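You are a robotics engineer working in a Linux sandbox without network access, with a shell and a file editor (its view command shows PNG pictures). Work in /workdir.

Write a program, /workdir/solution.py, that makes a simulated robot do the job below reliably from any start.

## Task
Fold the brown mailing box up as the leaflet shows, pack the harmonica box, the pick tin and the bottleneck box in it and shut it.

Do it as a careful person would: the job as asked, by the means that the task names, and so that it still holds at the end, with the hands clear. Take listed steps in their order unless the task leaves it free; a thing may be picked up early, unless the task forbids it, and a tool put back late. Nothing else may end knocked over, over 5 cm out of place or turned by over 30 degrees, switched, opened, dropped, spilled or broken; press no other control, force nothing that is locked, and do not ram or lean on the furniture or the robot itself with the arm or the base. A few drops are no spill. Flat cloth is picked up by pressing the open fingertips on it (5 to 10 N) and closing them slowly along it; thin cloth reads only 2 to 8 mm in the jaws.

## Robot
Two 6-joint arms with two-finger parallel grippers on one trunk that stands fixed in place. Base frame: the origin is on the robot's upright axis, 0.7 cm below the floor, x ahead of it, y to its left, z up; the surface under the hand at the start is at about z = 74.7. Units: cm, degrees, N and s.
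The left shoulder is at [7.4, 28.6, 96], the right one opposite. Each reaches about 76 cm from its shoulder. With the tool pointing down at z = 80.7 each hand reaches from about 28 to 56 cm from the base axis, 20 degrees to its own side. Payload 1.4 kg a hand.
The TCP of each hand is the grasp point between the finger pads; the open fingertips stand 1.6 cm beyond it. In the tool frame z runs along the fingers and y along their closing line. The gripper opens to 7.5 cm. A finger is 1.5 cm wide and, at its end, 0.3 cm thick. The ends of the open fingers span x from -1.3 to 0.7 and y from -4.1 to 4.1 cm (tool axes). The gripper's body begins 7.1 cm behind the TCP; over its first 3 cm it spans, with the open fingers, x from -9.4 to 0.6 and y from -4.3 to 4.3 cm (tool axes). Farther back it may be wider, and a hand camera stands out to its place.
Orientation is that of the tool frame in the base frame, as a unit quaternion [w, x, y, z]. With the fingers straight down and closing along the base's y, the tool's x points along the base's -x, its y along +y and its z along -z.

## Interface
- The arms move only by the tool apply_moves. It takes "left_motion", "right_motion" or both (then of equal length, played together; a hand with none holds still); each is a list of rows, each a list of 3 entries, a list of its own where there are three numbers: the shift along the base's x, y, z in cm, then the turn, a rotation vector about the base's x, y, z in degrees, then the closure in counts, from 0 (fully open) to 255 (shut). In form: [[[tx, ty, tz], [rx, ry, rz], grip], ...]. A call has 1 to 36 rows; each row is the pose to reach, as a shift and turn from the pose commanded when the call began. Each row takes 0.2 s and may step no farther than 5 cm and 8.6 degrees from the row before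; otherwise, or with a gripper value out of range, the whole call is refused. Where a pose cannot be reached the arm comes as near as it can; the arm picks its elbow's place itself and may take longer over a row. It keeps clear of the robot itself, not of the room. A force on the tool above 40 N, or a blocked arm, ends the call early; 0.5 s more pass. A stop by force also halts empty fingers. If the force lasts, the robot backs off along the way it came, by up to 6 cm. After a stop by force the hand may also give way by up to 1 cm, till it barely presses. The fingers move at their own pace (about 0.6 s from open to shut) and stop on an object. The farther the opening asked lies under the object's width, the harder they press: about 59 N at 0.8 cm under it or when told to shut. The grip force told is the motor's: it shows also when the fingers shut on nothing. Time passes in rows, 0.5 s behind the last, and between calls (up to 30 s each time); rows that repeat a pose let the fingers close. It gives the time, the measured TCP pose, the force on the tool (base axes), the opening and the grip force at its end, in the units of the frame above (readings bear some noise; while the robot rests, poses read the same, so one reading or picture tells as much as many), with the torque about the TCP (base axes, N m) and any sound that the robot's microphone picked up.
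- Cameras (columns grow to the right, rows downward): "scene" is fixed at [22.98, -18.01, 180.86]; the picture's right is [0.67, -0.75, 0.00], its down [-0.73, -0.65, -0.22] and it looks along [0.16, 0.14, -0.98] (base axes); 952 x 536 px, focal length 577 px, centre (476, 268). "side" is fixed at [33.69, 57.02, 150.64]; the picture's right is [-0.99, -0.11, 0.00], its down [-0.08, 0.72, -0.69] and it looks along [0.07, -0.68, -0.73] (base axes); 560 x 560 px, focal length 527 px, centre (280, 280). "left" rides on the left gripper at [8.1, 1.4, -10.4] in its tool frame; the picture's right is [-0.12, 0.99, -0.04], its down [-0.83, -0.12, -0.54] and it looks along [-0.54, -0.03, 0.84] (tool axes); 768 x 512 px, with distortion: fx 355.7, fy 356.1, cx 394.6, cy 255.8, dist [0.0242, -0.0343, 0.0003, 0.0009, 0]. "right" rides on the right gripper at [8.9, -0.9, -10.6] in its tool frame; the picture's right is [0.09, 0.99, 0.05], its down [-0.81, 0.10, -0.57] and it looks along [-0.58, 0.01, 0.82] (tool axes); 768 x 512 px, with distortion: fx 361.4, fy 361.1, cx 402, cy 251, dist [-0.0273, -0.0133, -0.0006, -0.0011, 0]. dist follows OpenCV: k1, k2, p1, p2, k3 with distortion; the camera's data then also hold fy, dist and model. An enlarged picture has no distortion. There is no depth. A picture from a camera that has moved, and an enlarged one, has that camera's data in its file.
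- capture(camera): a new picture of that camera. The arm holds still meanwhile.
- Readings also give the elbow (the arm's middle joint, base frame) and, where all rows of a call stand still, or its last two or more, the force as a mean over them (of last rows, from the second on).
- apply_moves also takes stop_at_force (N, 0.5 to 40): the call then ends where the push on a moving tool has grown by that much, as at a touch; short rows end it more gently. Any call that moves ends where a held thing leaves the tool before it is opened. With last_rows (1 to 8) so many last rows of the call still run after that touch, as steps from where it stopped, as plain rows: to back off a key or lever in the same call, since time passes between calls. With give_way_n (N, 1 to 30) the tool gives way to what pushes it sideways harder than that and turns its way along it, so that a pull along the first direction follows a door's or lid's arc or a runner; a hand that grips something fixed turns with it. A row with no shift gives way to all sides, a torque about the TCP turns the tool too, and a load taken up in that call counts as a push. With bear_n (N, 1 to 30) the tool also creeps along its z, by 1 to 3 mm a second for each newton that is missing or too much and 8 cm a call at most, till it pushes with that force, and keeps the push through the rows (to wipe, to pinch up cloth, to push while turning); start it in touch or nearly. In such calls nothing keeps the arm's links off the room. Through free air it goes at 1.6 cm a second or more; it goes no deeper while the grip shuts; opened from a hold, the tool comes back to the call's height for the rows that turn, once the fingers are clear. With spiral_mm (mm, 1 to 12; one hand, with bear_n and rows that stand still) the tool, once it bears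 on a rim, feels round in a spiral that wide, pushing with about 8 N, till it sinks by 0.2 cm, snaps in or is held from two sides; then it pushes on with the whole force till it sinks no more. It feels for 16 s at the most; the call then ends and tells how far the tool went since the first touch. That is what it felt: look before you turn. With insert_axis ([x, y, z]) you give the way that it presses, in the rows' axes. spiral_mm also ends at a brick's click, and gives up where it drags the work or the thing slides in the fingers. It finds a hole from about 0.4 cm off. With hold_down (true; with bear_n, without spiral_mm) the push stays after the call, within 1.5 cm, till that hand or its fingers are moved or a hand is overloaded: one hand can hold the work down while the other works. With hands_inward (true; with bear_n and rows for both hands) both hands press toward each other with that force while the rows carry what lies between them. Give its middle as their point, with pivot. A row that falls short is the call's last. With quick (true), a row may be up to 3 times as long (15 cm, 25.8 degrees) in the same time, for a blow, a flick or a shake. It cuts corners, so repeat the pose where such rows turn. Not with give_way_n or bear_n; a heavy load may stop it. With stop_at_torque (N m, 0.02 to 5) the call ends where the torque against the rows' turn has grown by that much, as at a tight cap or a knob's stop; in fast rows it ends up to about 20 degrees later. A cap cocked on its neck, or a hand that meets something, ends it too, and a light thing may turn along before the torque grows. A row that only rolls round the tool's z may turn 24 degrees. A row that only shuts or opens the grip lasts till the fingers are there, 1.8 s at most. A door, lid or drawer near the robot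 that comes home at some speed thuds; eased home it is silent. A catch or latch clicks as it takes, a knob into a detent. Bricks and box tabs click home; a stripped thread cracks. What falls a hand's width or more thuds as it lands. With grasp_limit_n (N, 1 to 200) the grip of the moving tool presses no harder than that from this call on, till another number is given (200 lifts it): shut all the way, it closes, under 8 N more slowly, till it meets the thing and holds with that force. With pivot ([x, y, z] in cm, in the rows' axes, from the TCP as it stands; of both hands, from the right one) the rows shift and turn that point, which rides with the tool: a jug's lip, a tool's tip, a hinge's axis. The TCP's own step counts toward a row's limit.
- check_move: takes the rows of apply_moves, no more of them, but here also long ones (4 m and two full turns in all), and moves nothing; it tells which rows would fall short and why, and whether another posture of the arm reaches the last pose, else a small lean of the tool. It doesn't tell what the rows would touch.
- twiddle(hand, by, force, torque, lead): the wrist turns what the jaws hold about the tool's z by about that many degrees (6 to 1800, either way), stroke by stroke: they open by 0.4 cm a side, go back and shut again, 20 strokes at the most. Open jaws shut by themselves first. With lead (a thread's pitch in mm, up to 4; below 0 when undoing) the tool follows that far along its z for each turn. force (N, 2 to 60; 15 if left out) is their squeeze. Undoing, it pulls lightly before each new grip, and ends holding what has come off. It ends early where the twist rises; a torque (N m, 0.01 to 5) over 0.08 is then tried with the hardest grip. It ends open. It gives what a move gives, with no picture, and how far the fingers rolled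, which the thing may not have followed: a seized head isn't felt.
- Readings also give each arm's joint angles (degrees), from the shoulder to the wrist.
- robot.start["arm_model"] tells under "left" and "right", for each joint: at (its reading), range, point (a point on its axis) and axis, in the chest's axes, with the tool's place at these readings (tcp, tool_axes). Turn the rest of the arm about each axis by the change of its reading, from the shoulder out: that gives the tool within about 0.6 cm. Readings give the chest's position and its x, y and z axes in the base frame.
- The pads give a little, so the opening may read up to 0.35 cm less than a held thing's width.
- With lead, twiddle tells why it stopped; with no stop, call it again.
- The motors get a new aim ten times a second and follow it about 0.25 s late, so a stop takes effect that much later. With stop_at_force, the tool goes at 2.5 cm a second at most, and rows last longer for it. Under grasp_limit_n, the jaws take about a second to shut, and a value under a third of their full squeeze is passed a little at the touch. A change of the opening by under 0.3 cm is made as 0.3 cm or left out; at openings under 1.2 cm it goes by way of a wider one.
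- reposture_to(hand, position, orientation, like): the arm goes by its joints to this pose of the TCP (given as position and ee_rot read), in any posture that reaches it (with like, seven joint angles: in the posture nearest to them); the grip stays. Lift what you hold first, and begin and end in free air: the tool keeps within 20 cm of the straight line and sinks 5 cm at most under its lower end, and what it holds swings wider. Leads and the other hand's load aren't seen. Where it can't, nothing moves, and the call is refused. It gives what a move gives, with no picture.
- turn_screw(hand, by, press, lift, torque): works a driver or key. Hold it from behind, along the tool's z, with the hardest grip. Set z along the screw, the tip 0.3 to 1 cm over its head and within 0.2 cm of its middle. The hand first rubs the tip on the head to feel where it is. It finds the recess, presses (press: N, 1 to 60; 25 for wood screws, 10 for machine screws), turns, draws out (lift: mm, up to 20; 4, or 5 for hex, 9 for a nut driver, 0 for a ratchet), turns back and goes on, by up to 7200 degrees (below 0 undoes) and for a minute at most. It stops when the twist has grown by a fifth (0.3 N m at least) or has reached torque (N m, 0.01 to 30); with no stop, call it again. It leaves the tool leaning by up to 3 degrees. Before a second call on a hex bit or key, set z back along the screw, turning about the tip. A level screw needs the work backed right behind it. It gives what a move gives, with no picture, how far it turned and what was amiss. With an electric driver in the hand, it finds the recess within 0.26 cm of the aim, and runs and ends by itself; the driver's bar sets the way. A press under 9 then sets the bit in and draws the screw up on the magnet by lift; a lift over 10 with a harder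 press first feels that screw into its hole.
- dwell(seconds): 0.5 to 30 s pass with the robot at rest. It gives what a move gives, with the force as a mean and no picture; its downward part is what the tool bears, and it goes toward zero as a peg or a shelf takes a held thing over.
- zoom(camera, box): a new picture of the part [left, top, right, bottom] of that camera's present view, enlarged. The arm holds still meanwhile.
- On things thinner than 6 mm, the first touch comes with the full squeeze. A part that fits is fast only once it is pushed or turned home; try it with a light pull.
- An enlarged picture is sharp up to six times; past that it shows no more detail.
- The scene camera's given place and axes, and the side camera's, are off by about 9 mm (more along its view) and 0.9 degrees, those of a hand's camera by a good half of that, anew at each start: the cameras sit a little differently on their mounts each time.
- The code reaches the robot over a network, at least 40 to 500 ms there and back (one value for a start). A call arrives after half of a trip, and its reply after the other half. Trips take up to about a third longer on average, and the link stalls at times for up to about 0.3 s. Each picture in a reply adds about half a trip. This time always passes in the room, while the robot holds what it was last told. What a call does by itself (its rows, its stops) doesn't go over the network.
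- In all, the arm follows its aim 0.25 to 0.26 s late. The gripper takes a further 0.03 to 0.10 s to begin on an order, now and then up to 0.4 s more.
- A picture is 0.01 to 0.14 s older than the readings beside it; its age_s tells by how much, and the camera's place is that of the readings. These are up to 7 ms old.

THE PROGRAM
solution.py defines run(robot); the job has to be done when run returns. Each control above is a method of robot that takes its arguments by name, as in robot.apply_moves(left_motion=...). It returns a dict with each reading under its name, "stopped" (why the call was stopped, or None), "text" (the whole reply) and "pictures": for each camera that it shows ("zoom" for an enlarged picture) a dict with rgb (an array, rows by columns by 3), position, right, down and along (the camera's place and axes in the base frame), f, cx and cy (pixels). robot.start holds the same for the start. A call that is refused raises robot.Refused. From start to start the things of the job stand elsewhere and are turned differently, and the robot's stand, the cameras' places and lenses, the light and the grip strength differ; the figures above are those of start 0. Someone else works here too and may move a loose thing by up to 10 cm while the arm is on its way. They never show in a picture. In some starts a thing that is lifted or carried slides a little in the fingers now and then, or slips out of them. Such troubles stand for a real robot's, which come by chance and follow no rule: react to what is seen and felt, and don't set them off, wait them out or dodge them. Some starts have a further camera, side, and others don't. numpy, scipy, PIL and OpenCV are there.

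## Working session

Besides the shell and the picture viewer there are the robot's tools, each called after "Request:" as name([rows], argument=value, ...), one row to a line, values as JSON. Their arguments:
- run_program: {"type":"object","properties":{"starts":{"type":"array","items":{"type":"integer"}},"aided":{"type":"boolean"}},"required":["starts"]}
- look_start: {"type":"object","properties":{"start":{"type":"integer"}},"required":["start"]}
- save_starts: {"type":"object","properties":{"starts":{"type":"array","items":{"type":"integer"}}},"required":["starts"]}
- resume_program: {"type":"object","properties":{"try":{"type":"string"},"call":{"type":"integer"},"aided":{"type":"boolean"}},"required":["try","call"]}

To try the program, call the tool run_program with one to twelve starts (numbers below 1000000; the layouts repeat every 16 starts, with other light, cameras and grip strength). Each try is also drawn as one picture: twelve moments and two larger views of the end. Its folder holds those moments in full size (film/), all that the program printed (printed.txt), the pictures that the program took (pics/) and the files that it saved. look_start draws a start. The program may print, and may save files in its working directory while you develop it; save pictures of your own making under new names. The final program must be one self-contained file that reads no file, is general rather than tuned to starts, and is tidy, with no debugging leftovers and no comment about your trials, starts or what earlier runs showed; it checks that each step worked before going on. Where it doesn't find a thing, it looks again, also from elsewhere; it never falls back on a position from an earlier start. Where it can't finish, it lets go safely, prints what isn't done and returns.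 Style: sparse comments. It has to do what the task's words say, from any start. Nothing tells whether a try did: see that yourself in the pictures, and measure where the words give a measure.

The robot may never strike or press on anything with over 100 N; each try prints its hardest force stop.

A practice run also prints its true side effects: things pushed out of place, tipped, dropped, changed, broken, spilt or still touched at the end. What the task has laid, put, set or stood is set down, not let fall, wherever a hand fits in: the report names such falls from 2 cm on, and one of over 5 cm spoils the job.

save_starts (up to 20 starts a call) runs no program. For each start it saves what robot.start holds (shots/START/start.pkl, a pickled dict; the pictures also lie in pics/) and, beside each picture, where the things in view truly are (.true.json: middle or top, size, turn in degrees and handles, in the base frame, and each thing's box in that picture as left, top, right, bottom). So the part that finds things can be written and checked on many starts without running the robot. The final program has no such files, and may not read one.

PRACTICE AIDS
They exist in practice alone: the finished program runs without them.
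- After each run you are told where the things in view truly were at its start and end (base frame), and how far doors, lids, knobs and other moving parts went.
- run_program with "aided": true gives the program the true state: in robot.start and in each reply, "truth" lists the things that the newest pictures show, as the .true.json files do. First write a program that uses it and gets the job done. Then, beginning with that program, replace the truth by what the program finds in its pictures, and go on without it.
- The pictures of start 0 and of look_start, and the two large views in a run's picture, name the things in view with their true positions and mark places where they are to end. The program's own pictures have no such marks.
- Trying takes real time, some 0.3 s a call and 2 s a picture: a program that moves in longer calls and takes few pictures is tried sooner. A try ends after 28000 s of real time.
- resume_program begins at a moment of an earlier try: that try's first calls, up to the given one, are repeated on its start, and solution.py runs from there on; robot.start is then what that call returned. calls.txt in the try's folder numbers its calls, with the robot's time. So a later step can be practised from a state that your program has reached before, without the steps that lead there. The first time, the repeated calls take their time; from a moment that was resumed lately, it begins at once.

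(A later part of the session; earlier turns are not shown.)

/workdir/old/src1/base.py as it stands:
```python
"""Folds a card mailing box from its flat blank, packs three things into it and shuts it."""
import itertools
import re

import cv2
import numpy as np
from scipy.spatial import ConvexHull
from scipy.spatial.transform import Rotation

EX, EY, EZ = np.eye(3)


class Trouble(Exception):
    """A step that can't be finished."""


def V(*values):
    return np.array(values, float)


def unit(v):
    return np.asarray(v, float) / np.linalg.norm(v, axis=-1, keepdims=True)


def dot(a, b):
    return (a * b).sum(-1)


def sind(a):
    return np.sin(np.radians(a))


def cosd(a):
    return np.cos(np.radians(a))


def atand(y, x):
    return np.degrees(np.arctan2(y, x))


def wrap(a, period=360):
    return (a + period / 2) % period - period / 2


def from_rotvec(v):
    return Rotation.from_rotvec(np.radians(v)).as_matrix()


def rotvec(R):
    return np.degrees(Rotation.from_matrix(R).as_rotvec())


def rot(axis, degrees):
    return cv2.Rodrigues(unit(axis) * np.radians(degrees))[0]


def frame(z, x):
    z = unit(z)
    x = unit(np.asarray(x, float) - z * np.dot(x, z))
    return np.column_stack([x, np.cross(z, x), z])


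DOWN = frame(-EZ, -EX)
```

View /workdir/tmp/v.png

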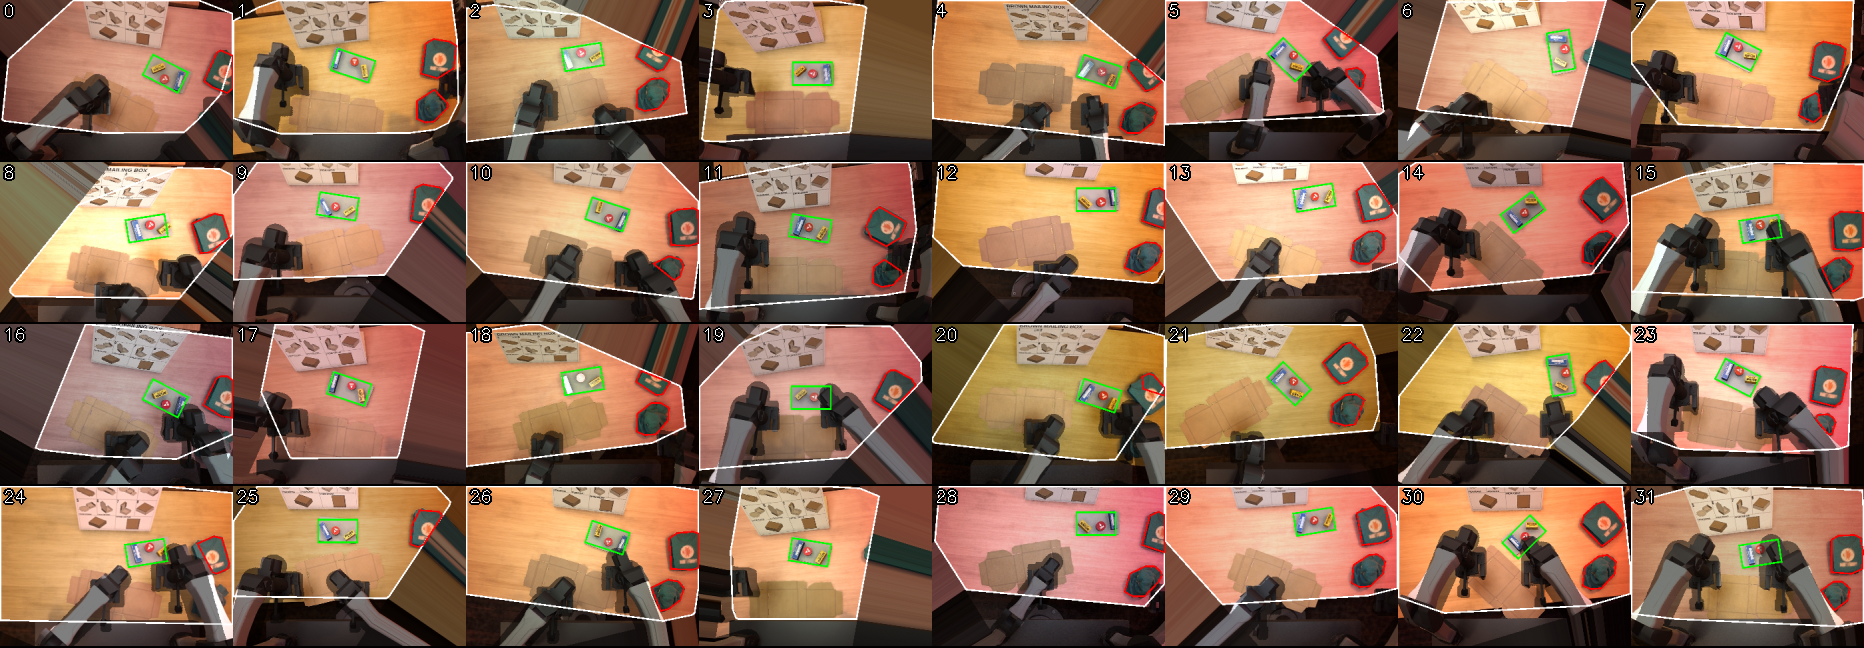

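```bash
cd /workdir && ls && wc -l src/*.py && cat src/base.py src/model.py
```

```text
__pycache__
dev.py
dry.py
ed.py
exp
fmap.py
lg
mk.py
mk.sh
mv.py
old
pics
py
runs
shots
solution.py
src
start0
tmp
tools.py
   186 src/arm.py
   120 src/base.py
    92 src/belief.py
   128 src/devlib.py
   134 src/devrig.py
   226 src/find.py
   381 src/job.py
   167 src/model.py
   214 src/pack.py
   239 src/plan.py
   167 src/rig.py
   121 src/view.py
  2175 total
"""Folds a card mailing box from its flat blank, packs three things into it and shuts it."""
import collections
import copy
import itertools
import re

import cv2
import numpy as np
from numpy.linalg import inv, norm
from scipy.fft import fft2, ifft2
from scipy.spatial.distance import cdist
from scipy.spatial.transform import Rotation

EX, EY, EZ = np.eye(3)


class Trouble(Exception):
    """A step that can't be finished."""


class Mishap(Trouble):
    """A stroke that was cut short and may be tried again."""


def V(*values):
    return np.array(values, float)


def unit(v):
    return np.asarray(v, float) / np.linalg.norm(v, axis=-1, keepdims=True)


def dot(a, b):
    return (a * b).sum(-1)


def sind(a):
    return np.sin(np.radians(a))


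def cosd(a):
    return np.cos(np.radians(a))


def heading(a):
    return V(cosd(a), sind(a))


def atand(y, x):
    return np.degrees(np.arctan2(y, x))


def wrap(a, period=360):
    return (a + period / 2) % period - period / 2


def from_rotvec(v):
    return Rotation.from_rotvec(np.radians(v)).as_matrix()


def rotvec(R):
    return np.degrees(Rotation.from_matrix(R).as_rotvec())


def rot(axis, degrees):
    return cv2.Rodrigues(unit(axis) * np.radians(degrees))[0]


def frame(z, x):
    z = unit(z)
    x = unit(np.asarray(x, float) - z * np.dot(x, z))
    return np.column_stack([x, np.cross(z, x), z])


def pose(p=(0, 0, 0), R=np.eye(3)):
    T = np.zeros(np.shape(R)[:-2] + (4, 4))
    T[..., :3, :3], T[..., :3, 3], T[..., 3, 3] = R, p, 1
    return T


def split(T):
    return T[..., :3, 3], T[..., :3, :3]


def moved(T, points):
    return points @ np.swapaxes(T[..., :3, :3], -1, -2) + T[..., None, :3, 3]


def shifted(x=0.0, y=0.0, z=0.0):
    return pose((x, y, z))


def turned(axis, degrees):
    return pose(R=rot(axis, degrees))


def lying(x, y, z, yaw):
    return pose((x, y, z), rot(EZ, yaw))


def steps(first, last, step):
    return np.linspace(first, last, int(abs(last - first) / step + 1.99))


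DOWN = frame(-EZ, -EX)


class Prism:
    """All that lies over the convex hull of some points, up to a height."""

    def __init__(self, points, top=0.0, within=0.001):
        hull = cv2.approxPolyDP(cv2.convexHull(np.float32(points)[:, :2].copy()), within, True)[:, 0].astype(float)
        self.normals = unit((np.roll(hull, -1, 0) - hull)[:, ::-1] * [1, -1])
        self.offsets, self.top = dot(self.normals, hull), top

    def beside(self, P):
        return np.max([P[..., 0] * a + P[..., 1] * b - c for (a, b), c in zip(self.normals, self.offsets)], 0)

    def distance(self, P):
        return np.hypot(np.maximum(self.beside(P), 0), np.maximum(P[..., 2] - self.top, 0))


# ---------------------------------------------------------------- the blank
# Blank frame: origin under the middle of the floor, x across, y toward the lid, z up.

HALF_CARD = 0.15
STATE = ['x', 'y', 'z', 'yaw', 'tip']


class Panel:
    def __init__(self, name, parent, hinge, outward, outline):
        self.name, self.parent = name, parent
        self.hinge = V(*hinge, HALF_CARD)
        self.axis = np.cross(V(*outward, 0), EZ)
        poly = np.array(outline, float)
        self.outline = poly if cv2.contourArea(np.float32(poly), True) > 0 else poly[::-1]
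        out, along = (poly - hinge) @ outward, (poly - hinge) @ self.axis[:2]
        self.reach = out.max()
        self.crease = pose(self.hinge + self.axis * along[out > self.reach - 0.01].mean(), frame(-EZ, -self.axis))
        self.beside = Prism(poly).beside

    def bent(self, angle):
        turn = rot(self.axis, angle)
        return pose(self.hinge - turn @ self.hinge, turn)


def mirrored(half):
    return half + [(-x, y) for x, y in half[::-1]]


def make_panels():
    panels = [
        Panel('floor', None, (0, 0), (1, 0), mirrored([(8.65, -9.15), (8.65, 9.15)])),
        Panel('front', 'floor', (0, -9.15), (0, -1), mirrored([(8.79, -9.15), (8.79, -14.27), (8.39, -14.27)])),
        Panel('top', 'front', (0, -14.27), (0, -1), mirrored([(8.39, -14.27), (8.39, -14.92)])),
        Panel('inner', 'top', (0, -14.92), (0, -1),
              mirrored([(8.39, -14.92), (8.1, -19.8), (6.52, -19.8), (6.32, -20.1), (3.2, -20.1), (3.0, -19.8)])),
        Panel('back', 'floor', (0, 9.15), (0, 1), mirrored([(8.67, 9.15), (8.67, 14.27), (8.25, 14.27)])),
        Panel('lid', 'back', (0, 14.27), (0, 1), mirrored([(8.25, 14.27), (8.25, 31.56)])),
        Panel('flap', 'lid', (0, 31.56), (0, 1), mirrored([(7.72, 31.56), (6.5, 35.83)]))]
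    for s, tag in ((1, '+'), (-1, '-')):
        def on_side(points):
            return [(s * x, y) for x, y in points]
        panels += [
            Panel('side' + tag, 'floor', (s * 8.65, 0), (s, 0),
                  on_side([(8.65, -8.85), (13.76, -8.85), (13.76, 8.85), (8.65, 8.85)])),
            Panel('front ear' + tag, 'side' + tag, (0, -8.85), (0, -1),
                  on_side([(8.98, -8.85), (13.6, -8.85), (13.6, -12.8), (12.6, -14.77), (8.98, -14.77)])),
            Panel('back ear' + tag, 'side' + tag, (0, 8.85), (0, 1),
                  on_side([(8.98, 8.85), (13.6, 8.85), (13.6, 12.65), (12.6, 14.65), (8.98, 14.65)])),
            Panel('wing' + tag, 'lid', (s * 8.25, 0), (s, 0),
                  on_side([(8.25, 14.89), (9.05, 15.05), (9.9, 15.63), (10.78, 16.62), (11.68, 17.95),
                           (12.5, 19.57), (12.5, 29.2), (8.25, 30.94)]))]
    return {p.name: p for p in panels}


PANELS = make_panels()
NAMES = list(PANELS)
KEYS = STATE + NAMES[1:]


def lineage(name):
    return [] if name == 'floor' else [name] + lineage(PANELS[name].parent)


def make_edge_samples(spacing=0.6):
    """Points on the panels' borders: panel, place, outward direction, and the crease they lie on (0: a cut edge)."""
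    rows = []
    slots = [np.array([(a, -8.71), (a, -8.22), (a + 3.66, -8.22), (a + 3.66, -8.71)]) for a in (-6.6, 2.94)]
    for i, panel in enumerate(PANELS.values()):
        joined = [p for p in PANELS.values() if p.parent and panel.name in (p.name, p.parent)]
        for poly in [panel.outline] + (slots if i == 0 else []):
            for a, b in zip(poly, np.roll(poly, -1, 0)):
                length = np.linalg.norm(b - a)
                if length < 0.6:
                    continue
                t = (b - a) / length
                crease = [NAMES.index(p.name) for p in joined
                          if max(abs(np.cross(p.axis, V(*e, 0) - p.hinge)[2]) for e in (a, b)) < 0.02]
                n = max(1, round(length / spacing))
                rows += [(i, *(a + (b - a) * (k + 0.5) / n), t[1], -t[0], max(crease + [0])) for k in range(n)]
    rows = np.array(rows)
    flat = np.zeros((len(rows), 1))
    return (rows[:, 0].astype(int), np.hstack([rows[:, 1:3], flat + HALF_CARD]),
            np.hstack([rows[:, 3:5], flat]), rows[:, 5].astype(int))


EDGE_PANEL, EDGE_POINT, EDGE_OUT, EDGE_CREASE = make_edge_samples()
MOVED_BY = np.array([[h in lineage(n) for h in NAMES[1:]] for n in NAMES])


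class Box(dict):
    """The blank's place on the table, how far it is tipped over its back crease, and the angle of each crease."""

    def __init__(self, *args, **values):
        super().__init__({k: 0.0 for k in KEYS})
        self.update(*args, **values)

    def but(self, changes):
        return Box({**self, **changes})

    def toward(self, other, share):
        return self.but({key: self[key] + share * (other[key] - self[key]) for key in ('x', 'y', 'yaw')})

    @property
    def T(self):
        return pose((self['x'], self['y'], self['z']), rot(EZ, self['yaw']))

    def at(self, x, y, z):
        return (self.T @ V(x, y, z, 1))[:3]

    def frames(self, T=None):
        """Where each panel's part of the flat blank has gone."""
        out = {'floor': (self.T if T is None else T) @ PANELS['back'].bent(-self['tip'])}
        for name in NAMES[1:]:
            out[name] = out[PANELS[name].parent] @ PANELS[name].bent(self[name])
        return out

    def crease(self, name):
        """In the blank's frame: x along the crease, y outward and z downward as seen from the panel it hangs on."""
        return self.frames(np.eye(4))[PANELS[name].parent] @ PANELS[name].crease

    def outline(self):
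        """Points on the panels' borders, in the blank's frame."""
        return moved(np.array(list(self.frames(np.eye(4)).values()))[EDGE_PANEL], EDGE_POINT[:, None])[EDGE_CREASE == 0, 0][::3]

    def edges(self, eye, flat_creases=False):
        """The border samples that show from `eye`: index, place, direction, outward direction, face normal."""
        frames = self.frames()
        ts, Rs = split(np.array(list(frames.values()))[EDGE_PANEL])
        P = np.einsum('nij,nj->ni', Rs, EDGE_POINT) + ts
        out = np.einsum('nij,nj->ni', Rs, EDGE_OUT)
        facing = np.sign(((eye - P) * Rs[:, :, 2]).sum(1))
        face = Rs[:, :, 2] * facing[:, None]
        bend = np.array([0.0] + [self[n] for n in NAMES[1:]])[EDGE_CREASE] * facing
        P = P + HALF_CARD * (face - out * np.tan(np.radians(np.clip(bend, 0, 130)) / 2)[:, None])
        shows = (EDGE_CREASE == 0) | (np.abs(bend) > 35) | (EDGE_CREASE == EDGE_PANEL) & flat_creases
        for i, name in enumerate(NAMES):
            t, R = split(frames[name])
            a, b = (P - t) @ R - V(0, 0, HALF_CARD), (eye - t) @ R - V(0, 0, HALF_CARD)
            for level in (HALF_CARD - 0.02, 0.02 - HALF_CARD):
                u = (level - a[:, 2]) / (b[2] - a[:, 2] + 1e-9)
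                hit = a[:, :2] + u[:, None] * (b - a)[:, :2]
                inside = PANELS[name].beside(hit) < 0.05
                shows &= ~(inside & (u * np.linalg.norm(b - a, axis=1) > 0.1) & (u < 1) & (EDGE_PANEL != i))
        k = np.flatnonzero(shows)
        return k, P[k], np.cross(Rs[k, :, 2], out[k]), out[k], face[k]

    def jacobian(self, k, P):
        J = np.zeros((len(P), 3, len(KEYS)))
        J[:, :, :3] = np.eye(3)
        J[:, :, 3] = np.radians(np.cross(EZ, P - self.at(0, 0, 0)))
        J[:, :, 4] = np.radians(np.cross(-self.T[:3, 0], P - self.at(*PANELS['back'].hinge)))
        frames = self.frames()
        for j, name in enumerate(NAMES[1:]):
            t, R = split(frames[name])
            m = MOVED_BY[EDGE_PANEL[k], j]
            J[m, :, len(STATE) + j] = np.radians(np.cross(R @ PANELS[name].axis, P[m] - t - R @ PANELS[name].hinge))
        return J

    def distances(self, P, T=None):
        """About how far points are from each panel."""
        out = {}
        for name, F in self.frames(T).items():
            p = (P - F[:3, 3]) @ F[:3, :3]
            out[name] = np.hypot(np.maximum(PANELS[name].beside(p), 0), p[..., 2] - HALF_CARD) - HALF_CARD
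        return out
```

```bash
cd /workdir && cat src/arm.py src/rig.py
```

```text
# ---------------------------------------------------------------- the arms
# A hand's place is always that of the middle between its fingertips.

TIP = V(-0.25, 0, 1.6)
WRIST = V(-4.4, 0, -16.67) - TIP
UPPER_ARM, FOREARM, WRIST_LINK, ELBOW_KINK = 26.4, 25.23, 7.4, 13.76
FULL_OPENING = 7.5
JOINT_STIFFNESS = V(80, 80, 80, 10, 10, 10)
NO_PUSH = np.zeros(6)


def force(f, lever=(0, 0, 0)):
    return np.r_[f, np.cross(lever, f)]


def nudged(T, shift):
    return pose(T[:3, 3] + shift[3:], from_rotvec(shift[:3]) @ T[:3, :3])


def between(T, goal):
    return np.r_[rotvec((goal @ inv(T))[:3, :3]), (goal - T)[:3, 3]]


def hand_pose(side, q):
    q = np.moveaxis(q, -1, 0)[..., None]
    out, n = EX * cosd(q[0]) + EY * sind(q[0]), EY * cosd(q[0]) - EX * sind(q[0])
    upper, fore, d = (out * sind(a) + EZ * cosd(a) for a in (q[1], q[1] + q[2] - ELBOW_KINK, q[1] + q[2] + q[3]))
    z, x0 = d * cosd(q[4]) - n * sind(q[4]), np.cross(n, d)
    x = x0 * cosd(q[5]) + np.cross(z, x0) * sind(q[5])
    R = np.stack([x, np.cross(z, x), z], -1)
    return pose(V(6, 30 * side, 96) + 2 * out + UPPER_ARM * upper + FOREARM * fore + WRIST_LINK * d - R @ WRIST, R)


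class Posture:
    """The joints of an arm whose hand has the pose `T`, which may be a stack of poses."""

    def __init__(self, side, T):
        root, (tip, R) = V(6, 30 * side, 96), split(T)
        wrist, z = tip + R @ WRIST, R[..., 2]
        out = unit((wrist - root) * [1, 1, 0])
        n = np.cross(EZ, out)
        d = unit(z - n * dot(z, n)[..., None])
        shoulder, knuckle = root + 2 * out, wrist - WRIST_LINK * d
        r, h = dot(knuckle - shoulder, out), (knuckle - shoulder)[..., 2]
        self.stretch = np.hypot(r, h)
        c = np.clip((self.stretch ** 2 - UPPER_ARM ** 2 - FOREARM ** 2) / (2 * UPPER_ARM * FOREARM), -1, 1)
        q2 = atand(r, h) - atand(FOREARM * np.sqrt(1 - c * c), UPPER_ARM + FOREARM * c)
        q3 = np.degrees(np.arccos(c)) + ELBOW_KINK
        q4 = wrap(atand(dot(d, out), d[..., 2]) - q2 - q3)
        q5 = -np.degrees(np.arcsin(dot(z, n)))
        x0 = np.cross(n, d)
        q6 = atand(dot(np.cross(x0, R[..., 0]), z), dot(x0, R[..., 0]))
        self.q = np.stack([atand(out[..., 1], out[..., 0]), q2, q3, q4, q5, q6], -1)
        elbow = shoulder + UPPER_ARM * (out * sind(q2)[..., None] + EZ * cosd(q2)[..., None])
        self.side, self.T, self.tip, self.R, self.down = side, T, tip, R, d
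        self.points, self.axes = [root, shoulder, elbow, knuckle, wrist, wrist], [EZ, n, n, n, x0, z]

    def margin(self, zeros=0):
        """Degrees left to the nearest end of a joint."""
        q = np.abs(self.q - zeros)
        return np.min([(50.6 - self.stretch) * 5, 170 - q[..., 2], 87 - q[..., 3], 84 - q[..., 4], 117 - q[..., 5]], 0)

    def links(self):
        """The arm above the hand as (end, end, radius)."""
        _, shoulder, elbow, knuckle, wrist, _ = self.points
        return [(shoulder, elbow, 4.5), (elbow, knuckle, 4.0), (knuckle, wrist, 3.8), (wrist, wrist - 7 * self.axes[4], 3.4)]

    def joint_effects(self):
        return np.array([np.r_[a, np.radians(np.cross(a, self.tip - p))] for a, p in zip(self.axes, self.points)]).T

    def torques(self, push):
        """The joints' torques for a push, given as force (N) and moment (N cm) about the fingertips."""
        return np.stack([dot(a, np.cross(self.tip - p, push[:3]) + push[3:]) for a, p in zip(self.axes, self.points)], -1) / 100

    def pushing(self, push):
        """The pose to ask for so that the soft joints give that push at this one."""
        return hand_pose(self.side, self.q + np.degrees(self.torques(push) / JOINT_STIFFNESS))

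    def error_terms(self, push=NO_PUSH):
        """How the hand's true place depends on the joints' zeros, their sag, their play and the arm's seat."""
        _, shoulder, elbow, knuckle, wrist, _ = self.points
        masses = [(1.3, (shoulder + elbow) / 2), (0.9, (elbow + knuckle) / 2),
                  (0.45, knuckle + 5 * self.down - 5 * self.axes[4]), (0.35, wrist + 3 * self.axes[5]),
                  (0.7, self.tip + self.R @ V(-3.95, 0, -9.1))]
        load = V(0, *[0.098 * sum(m * (c - self.points[j]) for m, c in masses[j - 1:]) @ np.cross(self.axes[j], EZ)
                      for j in range(1, 6)]) - self.torques(push)
        J = self.joint_effects()
        return np.hstack([J, (J * load)[:, 1:5], (J * np.tanh(load / V(1, 1, 1, 0.1, 0.05, 1)))[:, 3:5], np.eye(6)])


ARM_ERROR = np.r_[np.zeros(6), 0.03, 0.04, 0.25, 0.25, 0.22, 0.05, np.zeros(6)]
ARM_DOUBT = np.r_[0.6, 0.8, 0.6, 2.0, 1.8, 1.8, 0.03, 0.04, 0.1, 0.1, 0.08, 0.05, [0.15] * 3, [0.15] * 3]
JOINT_SCATTER = V(0.14, 0.04, 0.07, 0.12, 0.12, 0.25)


def block(xs, ys, zs):
    return list(itertools.product(xs, ys, zs))


def hand_pieces(opening, camera):
    """The hand as convex pieces, in tool axes from the fingertips: four of the fingers, then body and camera."""
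    pieces = []
    for s in (1, -1):
        def ys(thickness):
            return s * opening / 2, s * (opening / 2 + thickness)
        middle = block((-5.0, 0.75), ys(1.5), [-4.9])
        pieces += [block((-0.55, 0.55), ys(0.25), [0]) + middle,
                   middle + block([-9.15], ys(2.2), [-6.3]) + block((-9.15, 0.85), ys(2.5), [-8.2])]
    wide = max(4.3, opening / 2 + 2.5)
    pieces += [block((-9.15, 0.85), (-wide, wide), (-8.0, -10.8)), block((-9.0, -1.2), (-3, 3), (-10.8, -16)),
               np.array(block((-1.5, 1.5), (-1.3, 1.3), (-1.6, 1.4))) + camera + V(0.5, 0, -0.6),
               np.array(block((-9.5, 0), (-0.7, 0.7), (-1.2, 0))) + camera]
    return [np.array(p, float) for p in pieces]


def hand_balls(opening, camera):
    """The hand as balls (x, y, z, radius), which are the more generous the farther they are from the fingertips."""
    balls = []
    for depth in (0.25, 0.9, 1.6, 2.4, 3.3, 4.4, 5.7, 7.2):
        r = np.interp(depth, [0, 4.9, 8.2], [0.13, 0.75, 1.25])
        xs = np.linspace(np.interp(depth, [0, 4.9, 6.3], [-0.55, -5.0, -9.15]) + r, 0.65 - r, 3 + (depth > 5))
        balls += [(*c, r) for c in block(xs, (-opening / 2 - r, opening / 2 + r), [-depth])]
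    wide = max(4.3, opening / 2 + 2.5) - 1.5
    balls += [(*c, 1.6) for c in block((-7.7, -4.2, -0.7), np.linspace(-wide, wide, 4), [-9.4])]
    balls += [(-5, 0, -13, 3.7), (*(camera + V(0.5, 0, -0.7)), 1.9)] + [(*(camera - V(x, 0, 0.6)), 0.9) for x in (2.5, 5)]
    balls = np.array(balls)
    balls[:, 3] += 0.06 * norm(balls[:, :3] * [1, 0, 1], axis=1)
    return balls


class Arm:
    holding = None

    def __init__(self, name, start):
        self.name, self.side = name, 1 if name == 'left' else -1
        self.error = ARM_ERROR
        self.read(start)
        self.wanted = self.sent = self.reading
        self.wanted_opening, self.push, self.astray = self.opening, NO_PUSH, False
        self.camera = (inv(self.reading) @ V(*start['pictures'][name]['position'], 1))[:3]

    def read(self, reply):
        w, x, y, z = reply[self.name + '_ee_rot']
        self.reading = pose(reply[self.name + '_position'], Rotation.from_quat([x, y, z, w]).as_matrix()) @ pose(TIP)
        self.force = V(*reply.get(self.name + '_mean force', reply[self.name + '_contact_force']))
        self.opening = reply[self.name + '_grip_width']

    def shift(self, T, push):
        return Posture(self.side, T).error_terms(push) @ self.error

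    def truly(self, T):
        return nudged(T, self.shift(T, self.push))

    def as_read(self, T, push):
        return nudged(T, -self.shift(nudged(T, -self.shift(T, push)), push))

    @property
    def pose(self):
        return self.truly(self.reading)

    @property
    def tip(self):
        return self.pose[:3, 3]

    @property
    def aim(self):
        return self.truly(self.wanted)

    def bulk(self, posture):
        """The whole arm as a few large balls: their middles and radii."""
        hand = np.array([(0, 0, -1, 1.5), (-2, 0, -5, 3.5), (-4, 0, -10, 5), (*self.camera, 2)])
        links = [(a + (b - a) * u, r) for (a, b, r), n in zip(posture.links(), (3, 5, 1, 2)) for u in np.linspace(1, 0, n, False)]
        middles = np.concatenate([moved(posture.T, hand[:, :3]), np.stack([c for c, _ in links], -2)], -2)
        return middles, np.r_[hand[:, 3], [r for _, r in links]]

    def ease(self, T):
        """How well poses keep from the joints' ends, the robot's shelf and its shoulders: 1 is ample, 0 is not at all."""
        posture = Posture(self.side, T)
        hand = moved(T, np.array([(-1.9, 0, -2.7), (-3.8, 0, -7.2), self.camera]))
        P = np.concatenate([hand, np.stack(posture.points[3:5], -2)], -2)
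        shelf = norm(np.maximum(np.abs(P - V(0, 0, 81.7)) - V(14, 41, 0.8), 0), axis=-1)
        seats = norm(np.maximum(np.abs(np.abs(P) - V(6, 30, 91.4)) - V(0, 0, 6.4), 0), axis=-1) - 3.5
        body = (np.minimum(shelf, seats) - V(8.4, 10.5, 5.8, 9, 7)).min(-1)
        return np.minimum((posture.margin(self.error[:6]) - 2) / 10, body / 3)


# ---------------------------------------------------------------- the robot

def find_fingertip(view, tip, R, y):
    """The picture point of the fingertip's corner that is expected at `y` along the closing line, or None."""
    centre = view.project(tip + R @ V(0.55, y, 0))
    up = unit(centre - view.project(tip + R @ V(0.6, y + 0.05 * np.sign(y), -1)))
    right, k, step = V(-up[1], up[0]), view.f[0] / np.linalg.norm(tip - view.p), 0.02
    a, b = np.arange(-1.8, 1.8, step), np.arange(1.8, -3, -step)
    red = view.sample(view.rgb, centre + k * (a[None, :, None] * right + b[:, None, None] * up)).max(2)
    dark = cv2.threshold(red, 0, 1, cv2.THRESH_BINARY_INV + cv2.THRESH_OTSU)[1]
    dark = cv2.morphologyEx(dark, cv2.MORPH_OPEN, np.ones((11, 7), np.uint8))
    count, labels, stats, _ = cv2.connectedComponentsWithStats(dark)
    if count < 2:
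        return None
    i = 1 + np.argmax(stats[1:, cv2.CC_STAT_AREA])
    finger, top = labels == i, stats[i, cv2.CC_STAT_TOP]
    if not 3 < top < len(b) - 55 or finger[top + 10].sum() * step > 0.75 or finger[top + 50].sum() * step > 1.6:
        return None
    return centre + k * ((a[0] + np.flatnonzero(finger[top + 4]).mean() * step) * right + (b[top] + step / 2) * up)


class Rig:
    clicks = 0

    def __init__(self, robot):
        self.robot = robot
        self.left, self.right = self.arms = [Arm(name, robot.start) for name in ('left', 'right')]
        self.fixed = {name: View(pic) for name, pic in robot.start['pictures'].items() if name in ('scene', 'side')}
        self.belief = Belief()
        for arm in self.arms:
            arm.error = self.belief.x[self.belief.part[arm.name + ' arm']]

    @property
    def box(self):
        return self.belief.box

    def other(self, arm):
        return self.right if arm is self.left else self.left

    def call(self, control, **arguments):
        reply = getattr(self.robot, control)(**arguments)
        self.clicks += len(re.findall('heard:.*click', reply['text']))
        if 'left_position' in reply:
            for arm in self.arms:
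                arm.read(reply)
        return reply

    def move(self, arm, path, step=3.0, turn=7.0, rest=0, **options):
        """Takes a hand through waypoints (pose, opening, push); what is left out or None stays."""
        now, rows = (arm.aim, arm.wanted_opening, arm.push), []
        for waypoint in path:
            goal = [old if new is None else new for new, old in itertools.zip_longest(waypoint, now)]
            shift = between(now[0], goal[0])
            asked = between(*(Posture(arm.side, T).pushing(push) for T, _, push in (now, goal)))
            count = int(max(norm(shift[3:]) / step, norm(shift[:3]) / turn, norm(asked[3:]) / 4.4, norm(asked[:3]) / 8,
                            norm((goal[2] - now[2])[:3]) / 4, 0.1) + 0.99)
            for u in np.arange(1, count + 1) / count:
                push = now[2] + (goal[2] - now[2]) * u
                rows.append((arm.as_read(nudged(now[0], shift * u), push), goal[1], push))
            now = goal
        rows += rows[-1:] * rest
        return all(self.play(arm, rows[i:i + 36], options) for i in range(0, len(rows), 36))

    def play(self, arm, rows, options, resumes=4):
        poses = [Posture(arm.side, T).pushing(push) for T, _, push in rows]
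        motion = [[((T - arm.sent) @ V(*-TIP, 1))[:3].tolist(), rotvec((T @ inv(arm.sent))[:3, :3]).tolist(),
                   int(np.clip(round(255 * (1 - row[1] / FULL_OPENING)), 0, 255))] for T, row in zip(poses, rows)]
        reply = self.call('apply_moves', **{arm.name + '_motion': motion}, **options)
        short = re.search(r'row (\d+):.*?short by ([\d.]+) cm and ([\d.]+)', reply['text'])
        before, last = arm.sent, int(short.group(1)) - 1 if short else -1
        (arm.wanted, arm.wanted_opening, arm.push), arm.sent = rows[last], poses[last]
        if reply['stopped']:
            arm.wanted, arm.sent, arm.push = arm.reading, arm.reading, NO_PUSH
        elif short:
            back = between(poses[last], ([before] + poses)[last])
            back *= min(1, (float(short.group(2)) + float(short.group(3)) / 5) / (norm(back[3:]) + norm(back[:3]) / 5 + 0.01))
            arm.wanted, arm.sent = nudged(arm.wanted, back), nudged(arm.sent, back)
        arm.astray |= bool(short or reply['stopped'])
        if 'left the tool' in reply['text'] and resumes:
            row = re.search(r'stopped in row (\d+)', reply['text'])
            return self.play(arm, rows[int(row.group(1)) - 1 if row else -1:], options, resumes - 1)
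        return not (short or reply['stopped'])

    def go(self, arm, T=None, opening=None, push=None, **options):
        return self.move(arm, [(T, opening, push)], **options)

    def hold(self, seconds=8):
        self.call('dwell', seconds=seconds)

    def regain(self, arm):
        """After a stop the commanded pose is only roughly known; in free air this sets it anew."""
        if arm.astray:
            p, R = split(arm.sent @ pose(-TIP))
            try:
                self.call('reposture_to', hand=arm.name, position=p.tolist(), orientation=np.roll(Rotation.from_matrix(R).as_quat(), 1).tolist())
                arm.astray = False
            except self.robot.Refused:
                pass

    def home_in(self, arm, T, within=0.15, tries=2):
        """Makes up for the joints' friction till the hand is where it should be."""
        for _ in range(tries):
            miss = T[:3, 3] - arm.tip
            if norm(miss) > within:
                self.go(arm, pose(miss * min(1, 1.5 / norm(miss))) @ arm.aim)

    def view(self, camera, centre=None, size=None):
        """A new picture, enlarged to `size` cm around `centre` if that is given, placed by the present estimate."""
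        arm = {'left': self.left, 'right': self.right}.get(camera)
        if centre is None:
            view = View(self.call('capture', camera=camera)['pictures'][camera])
        else:
            whole = self.view(camera) if arm else self.fixed[camera]
            if not arm:
                whole.place(self.belief.x[self.belief.part[camera]].copy())
            half = min(whole.f[0] * size / 2 / np.linalg.norm(centre - whole.p), whole.h / 2 - 1)
            middle = np.clip(whole.project(centre), half, V(whole.w, whole.h) - half)
            part = [int(v) for v in (*(middle - half), *(middle + half))]
            view = View(self.call('zoom', camera=camera, box=part)['pictures']['zoom'])
        return self.placed(view, camera)

    def placed(self, view, camera):
        arm = {'left': self.left, 'right': self.right}.get(camera)
        part = self.belief.part
        view.terms = np.zeros((6, len(self.belief.x)))
        if arm:
            posture = Posture(arm.side, arm.reading)
            J = posture.joint_effects() * JOINT_SCATTER
            view.pivot, view.scatter = posture.tip, J @ J.T + np.diag(np.repeat([0.1, 0.04], 3) ** 2)
            view.terms[:, part[camera + ' arm']] = posture.error_terms(arm.push)
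            view.terms[:, part[camera]] = np.kron(np.eye(2), posture.R)
        else:
            view.terms[:, part[camera]] = np.eye(6)
            view.scatter = np.diag(np.repeat([0.015, 0.03], 3) ** 2)
        view.place(view.terms @ self.belief.x)
        for each in self.arms:
            T = each.pose
            for piece in hand_pieces(each.opening, each.camera)[:6 if each is arm else None]:
                view.hide(moved(T, piece), 0.25 if each is arm else 0.6)
            for a, b, radius in Posture(each.side, T).links() if each is not arm else []:
                view.hide(np.linspace(a, b, 6), radius + 0.5)
        return view

    def look(self, cameras, guesses=((0, {}),)):
        """Updates the estimate from new pictures, and tells the largest share of the box's edges that one of them bears out."""
        views = [self.view(camera, *((self.box.at(0, 6, 2), 60) if camera in self.fixed else ())) for camera in cameras]
        return max(fit.support * fit.good for fit in self.belief.weigh(views, guesses))

    def sight_fingers(self, arm):
        """Learns from the fingertips in a hand's picture how its camera sits on the hand."""
        view = self.view(arm.name, arm.tip, 10)
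        view.place(np.zeros(6))
        ys = [0.0] if arm.opening < 0.3 else [s * (arm.opening / 2 + 0.12) for s in (1, -1)]
        tip, R = split(arm.reading)
        found = [find_fingertip(view, tip, R, y) for y in ys]
        if any(uv is None for uv in found):
            return False
        corners = moved(arm.reading, np.array([(0.55, y, 0) for y in ys]))
        expected = view.project(corners)
        A = np.zeros((expected.size, len(self.belief.x)))
        for j, nudge in enumerate(np.kron(np.eye(2), R).T):
            view.place(0.05 * nudge)
            A[:, self.belief.part[arm.name].start + j] = (view.project(corners) - expected).ravel() / 0.05
        self.belief.measure(A, (np.array(found) - expected).ravel(), 0.003 * view.f[0])
        return True
```

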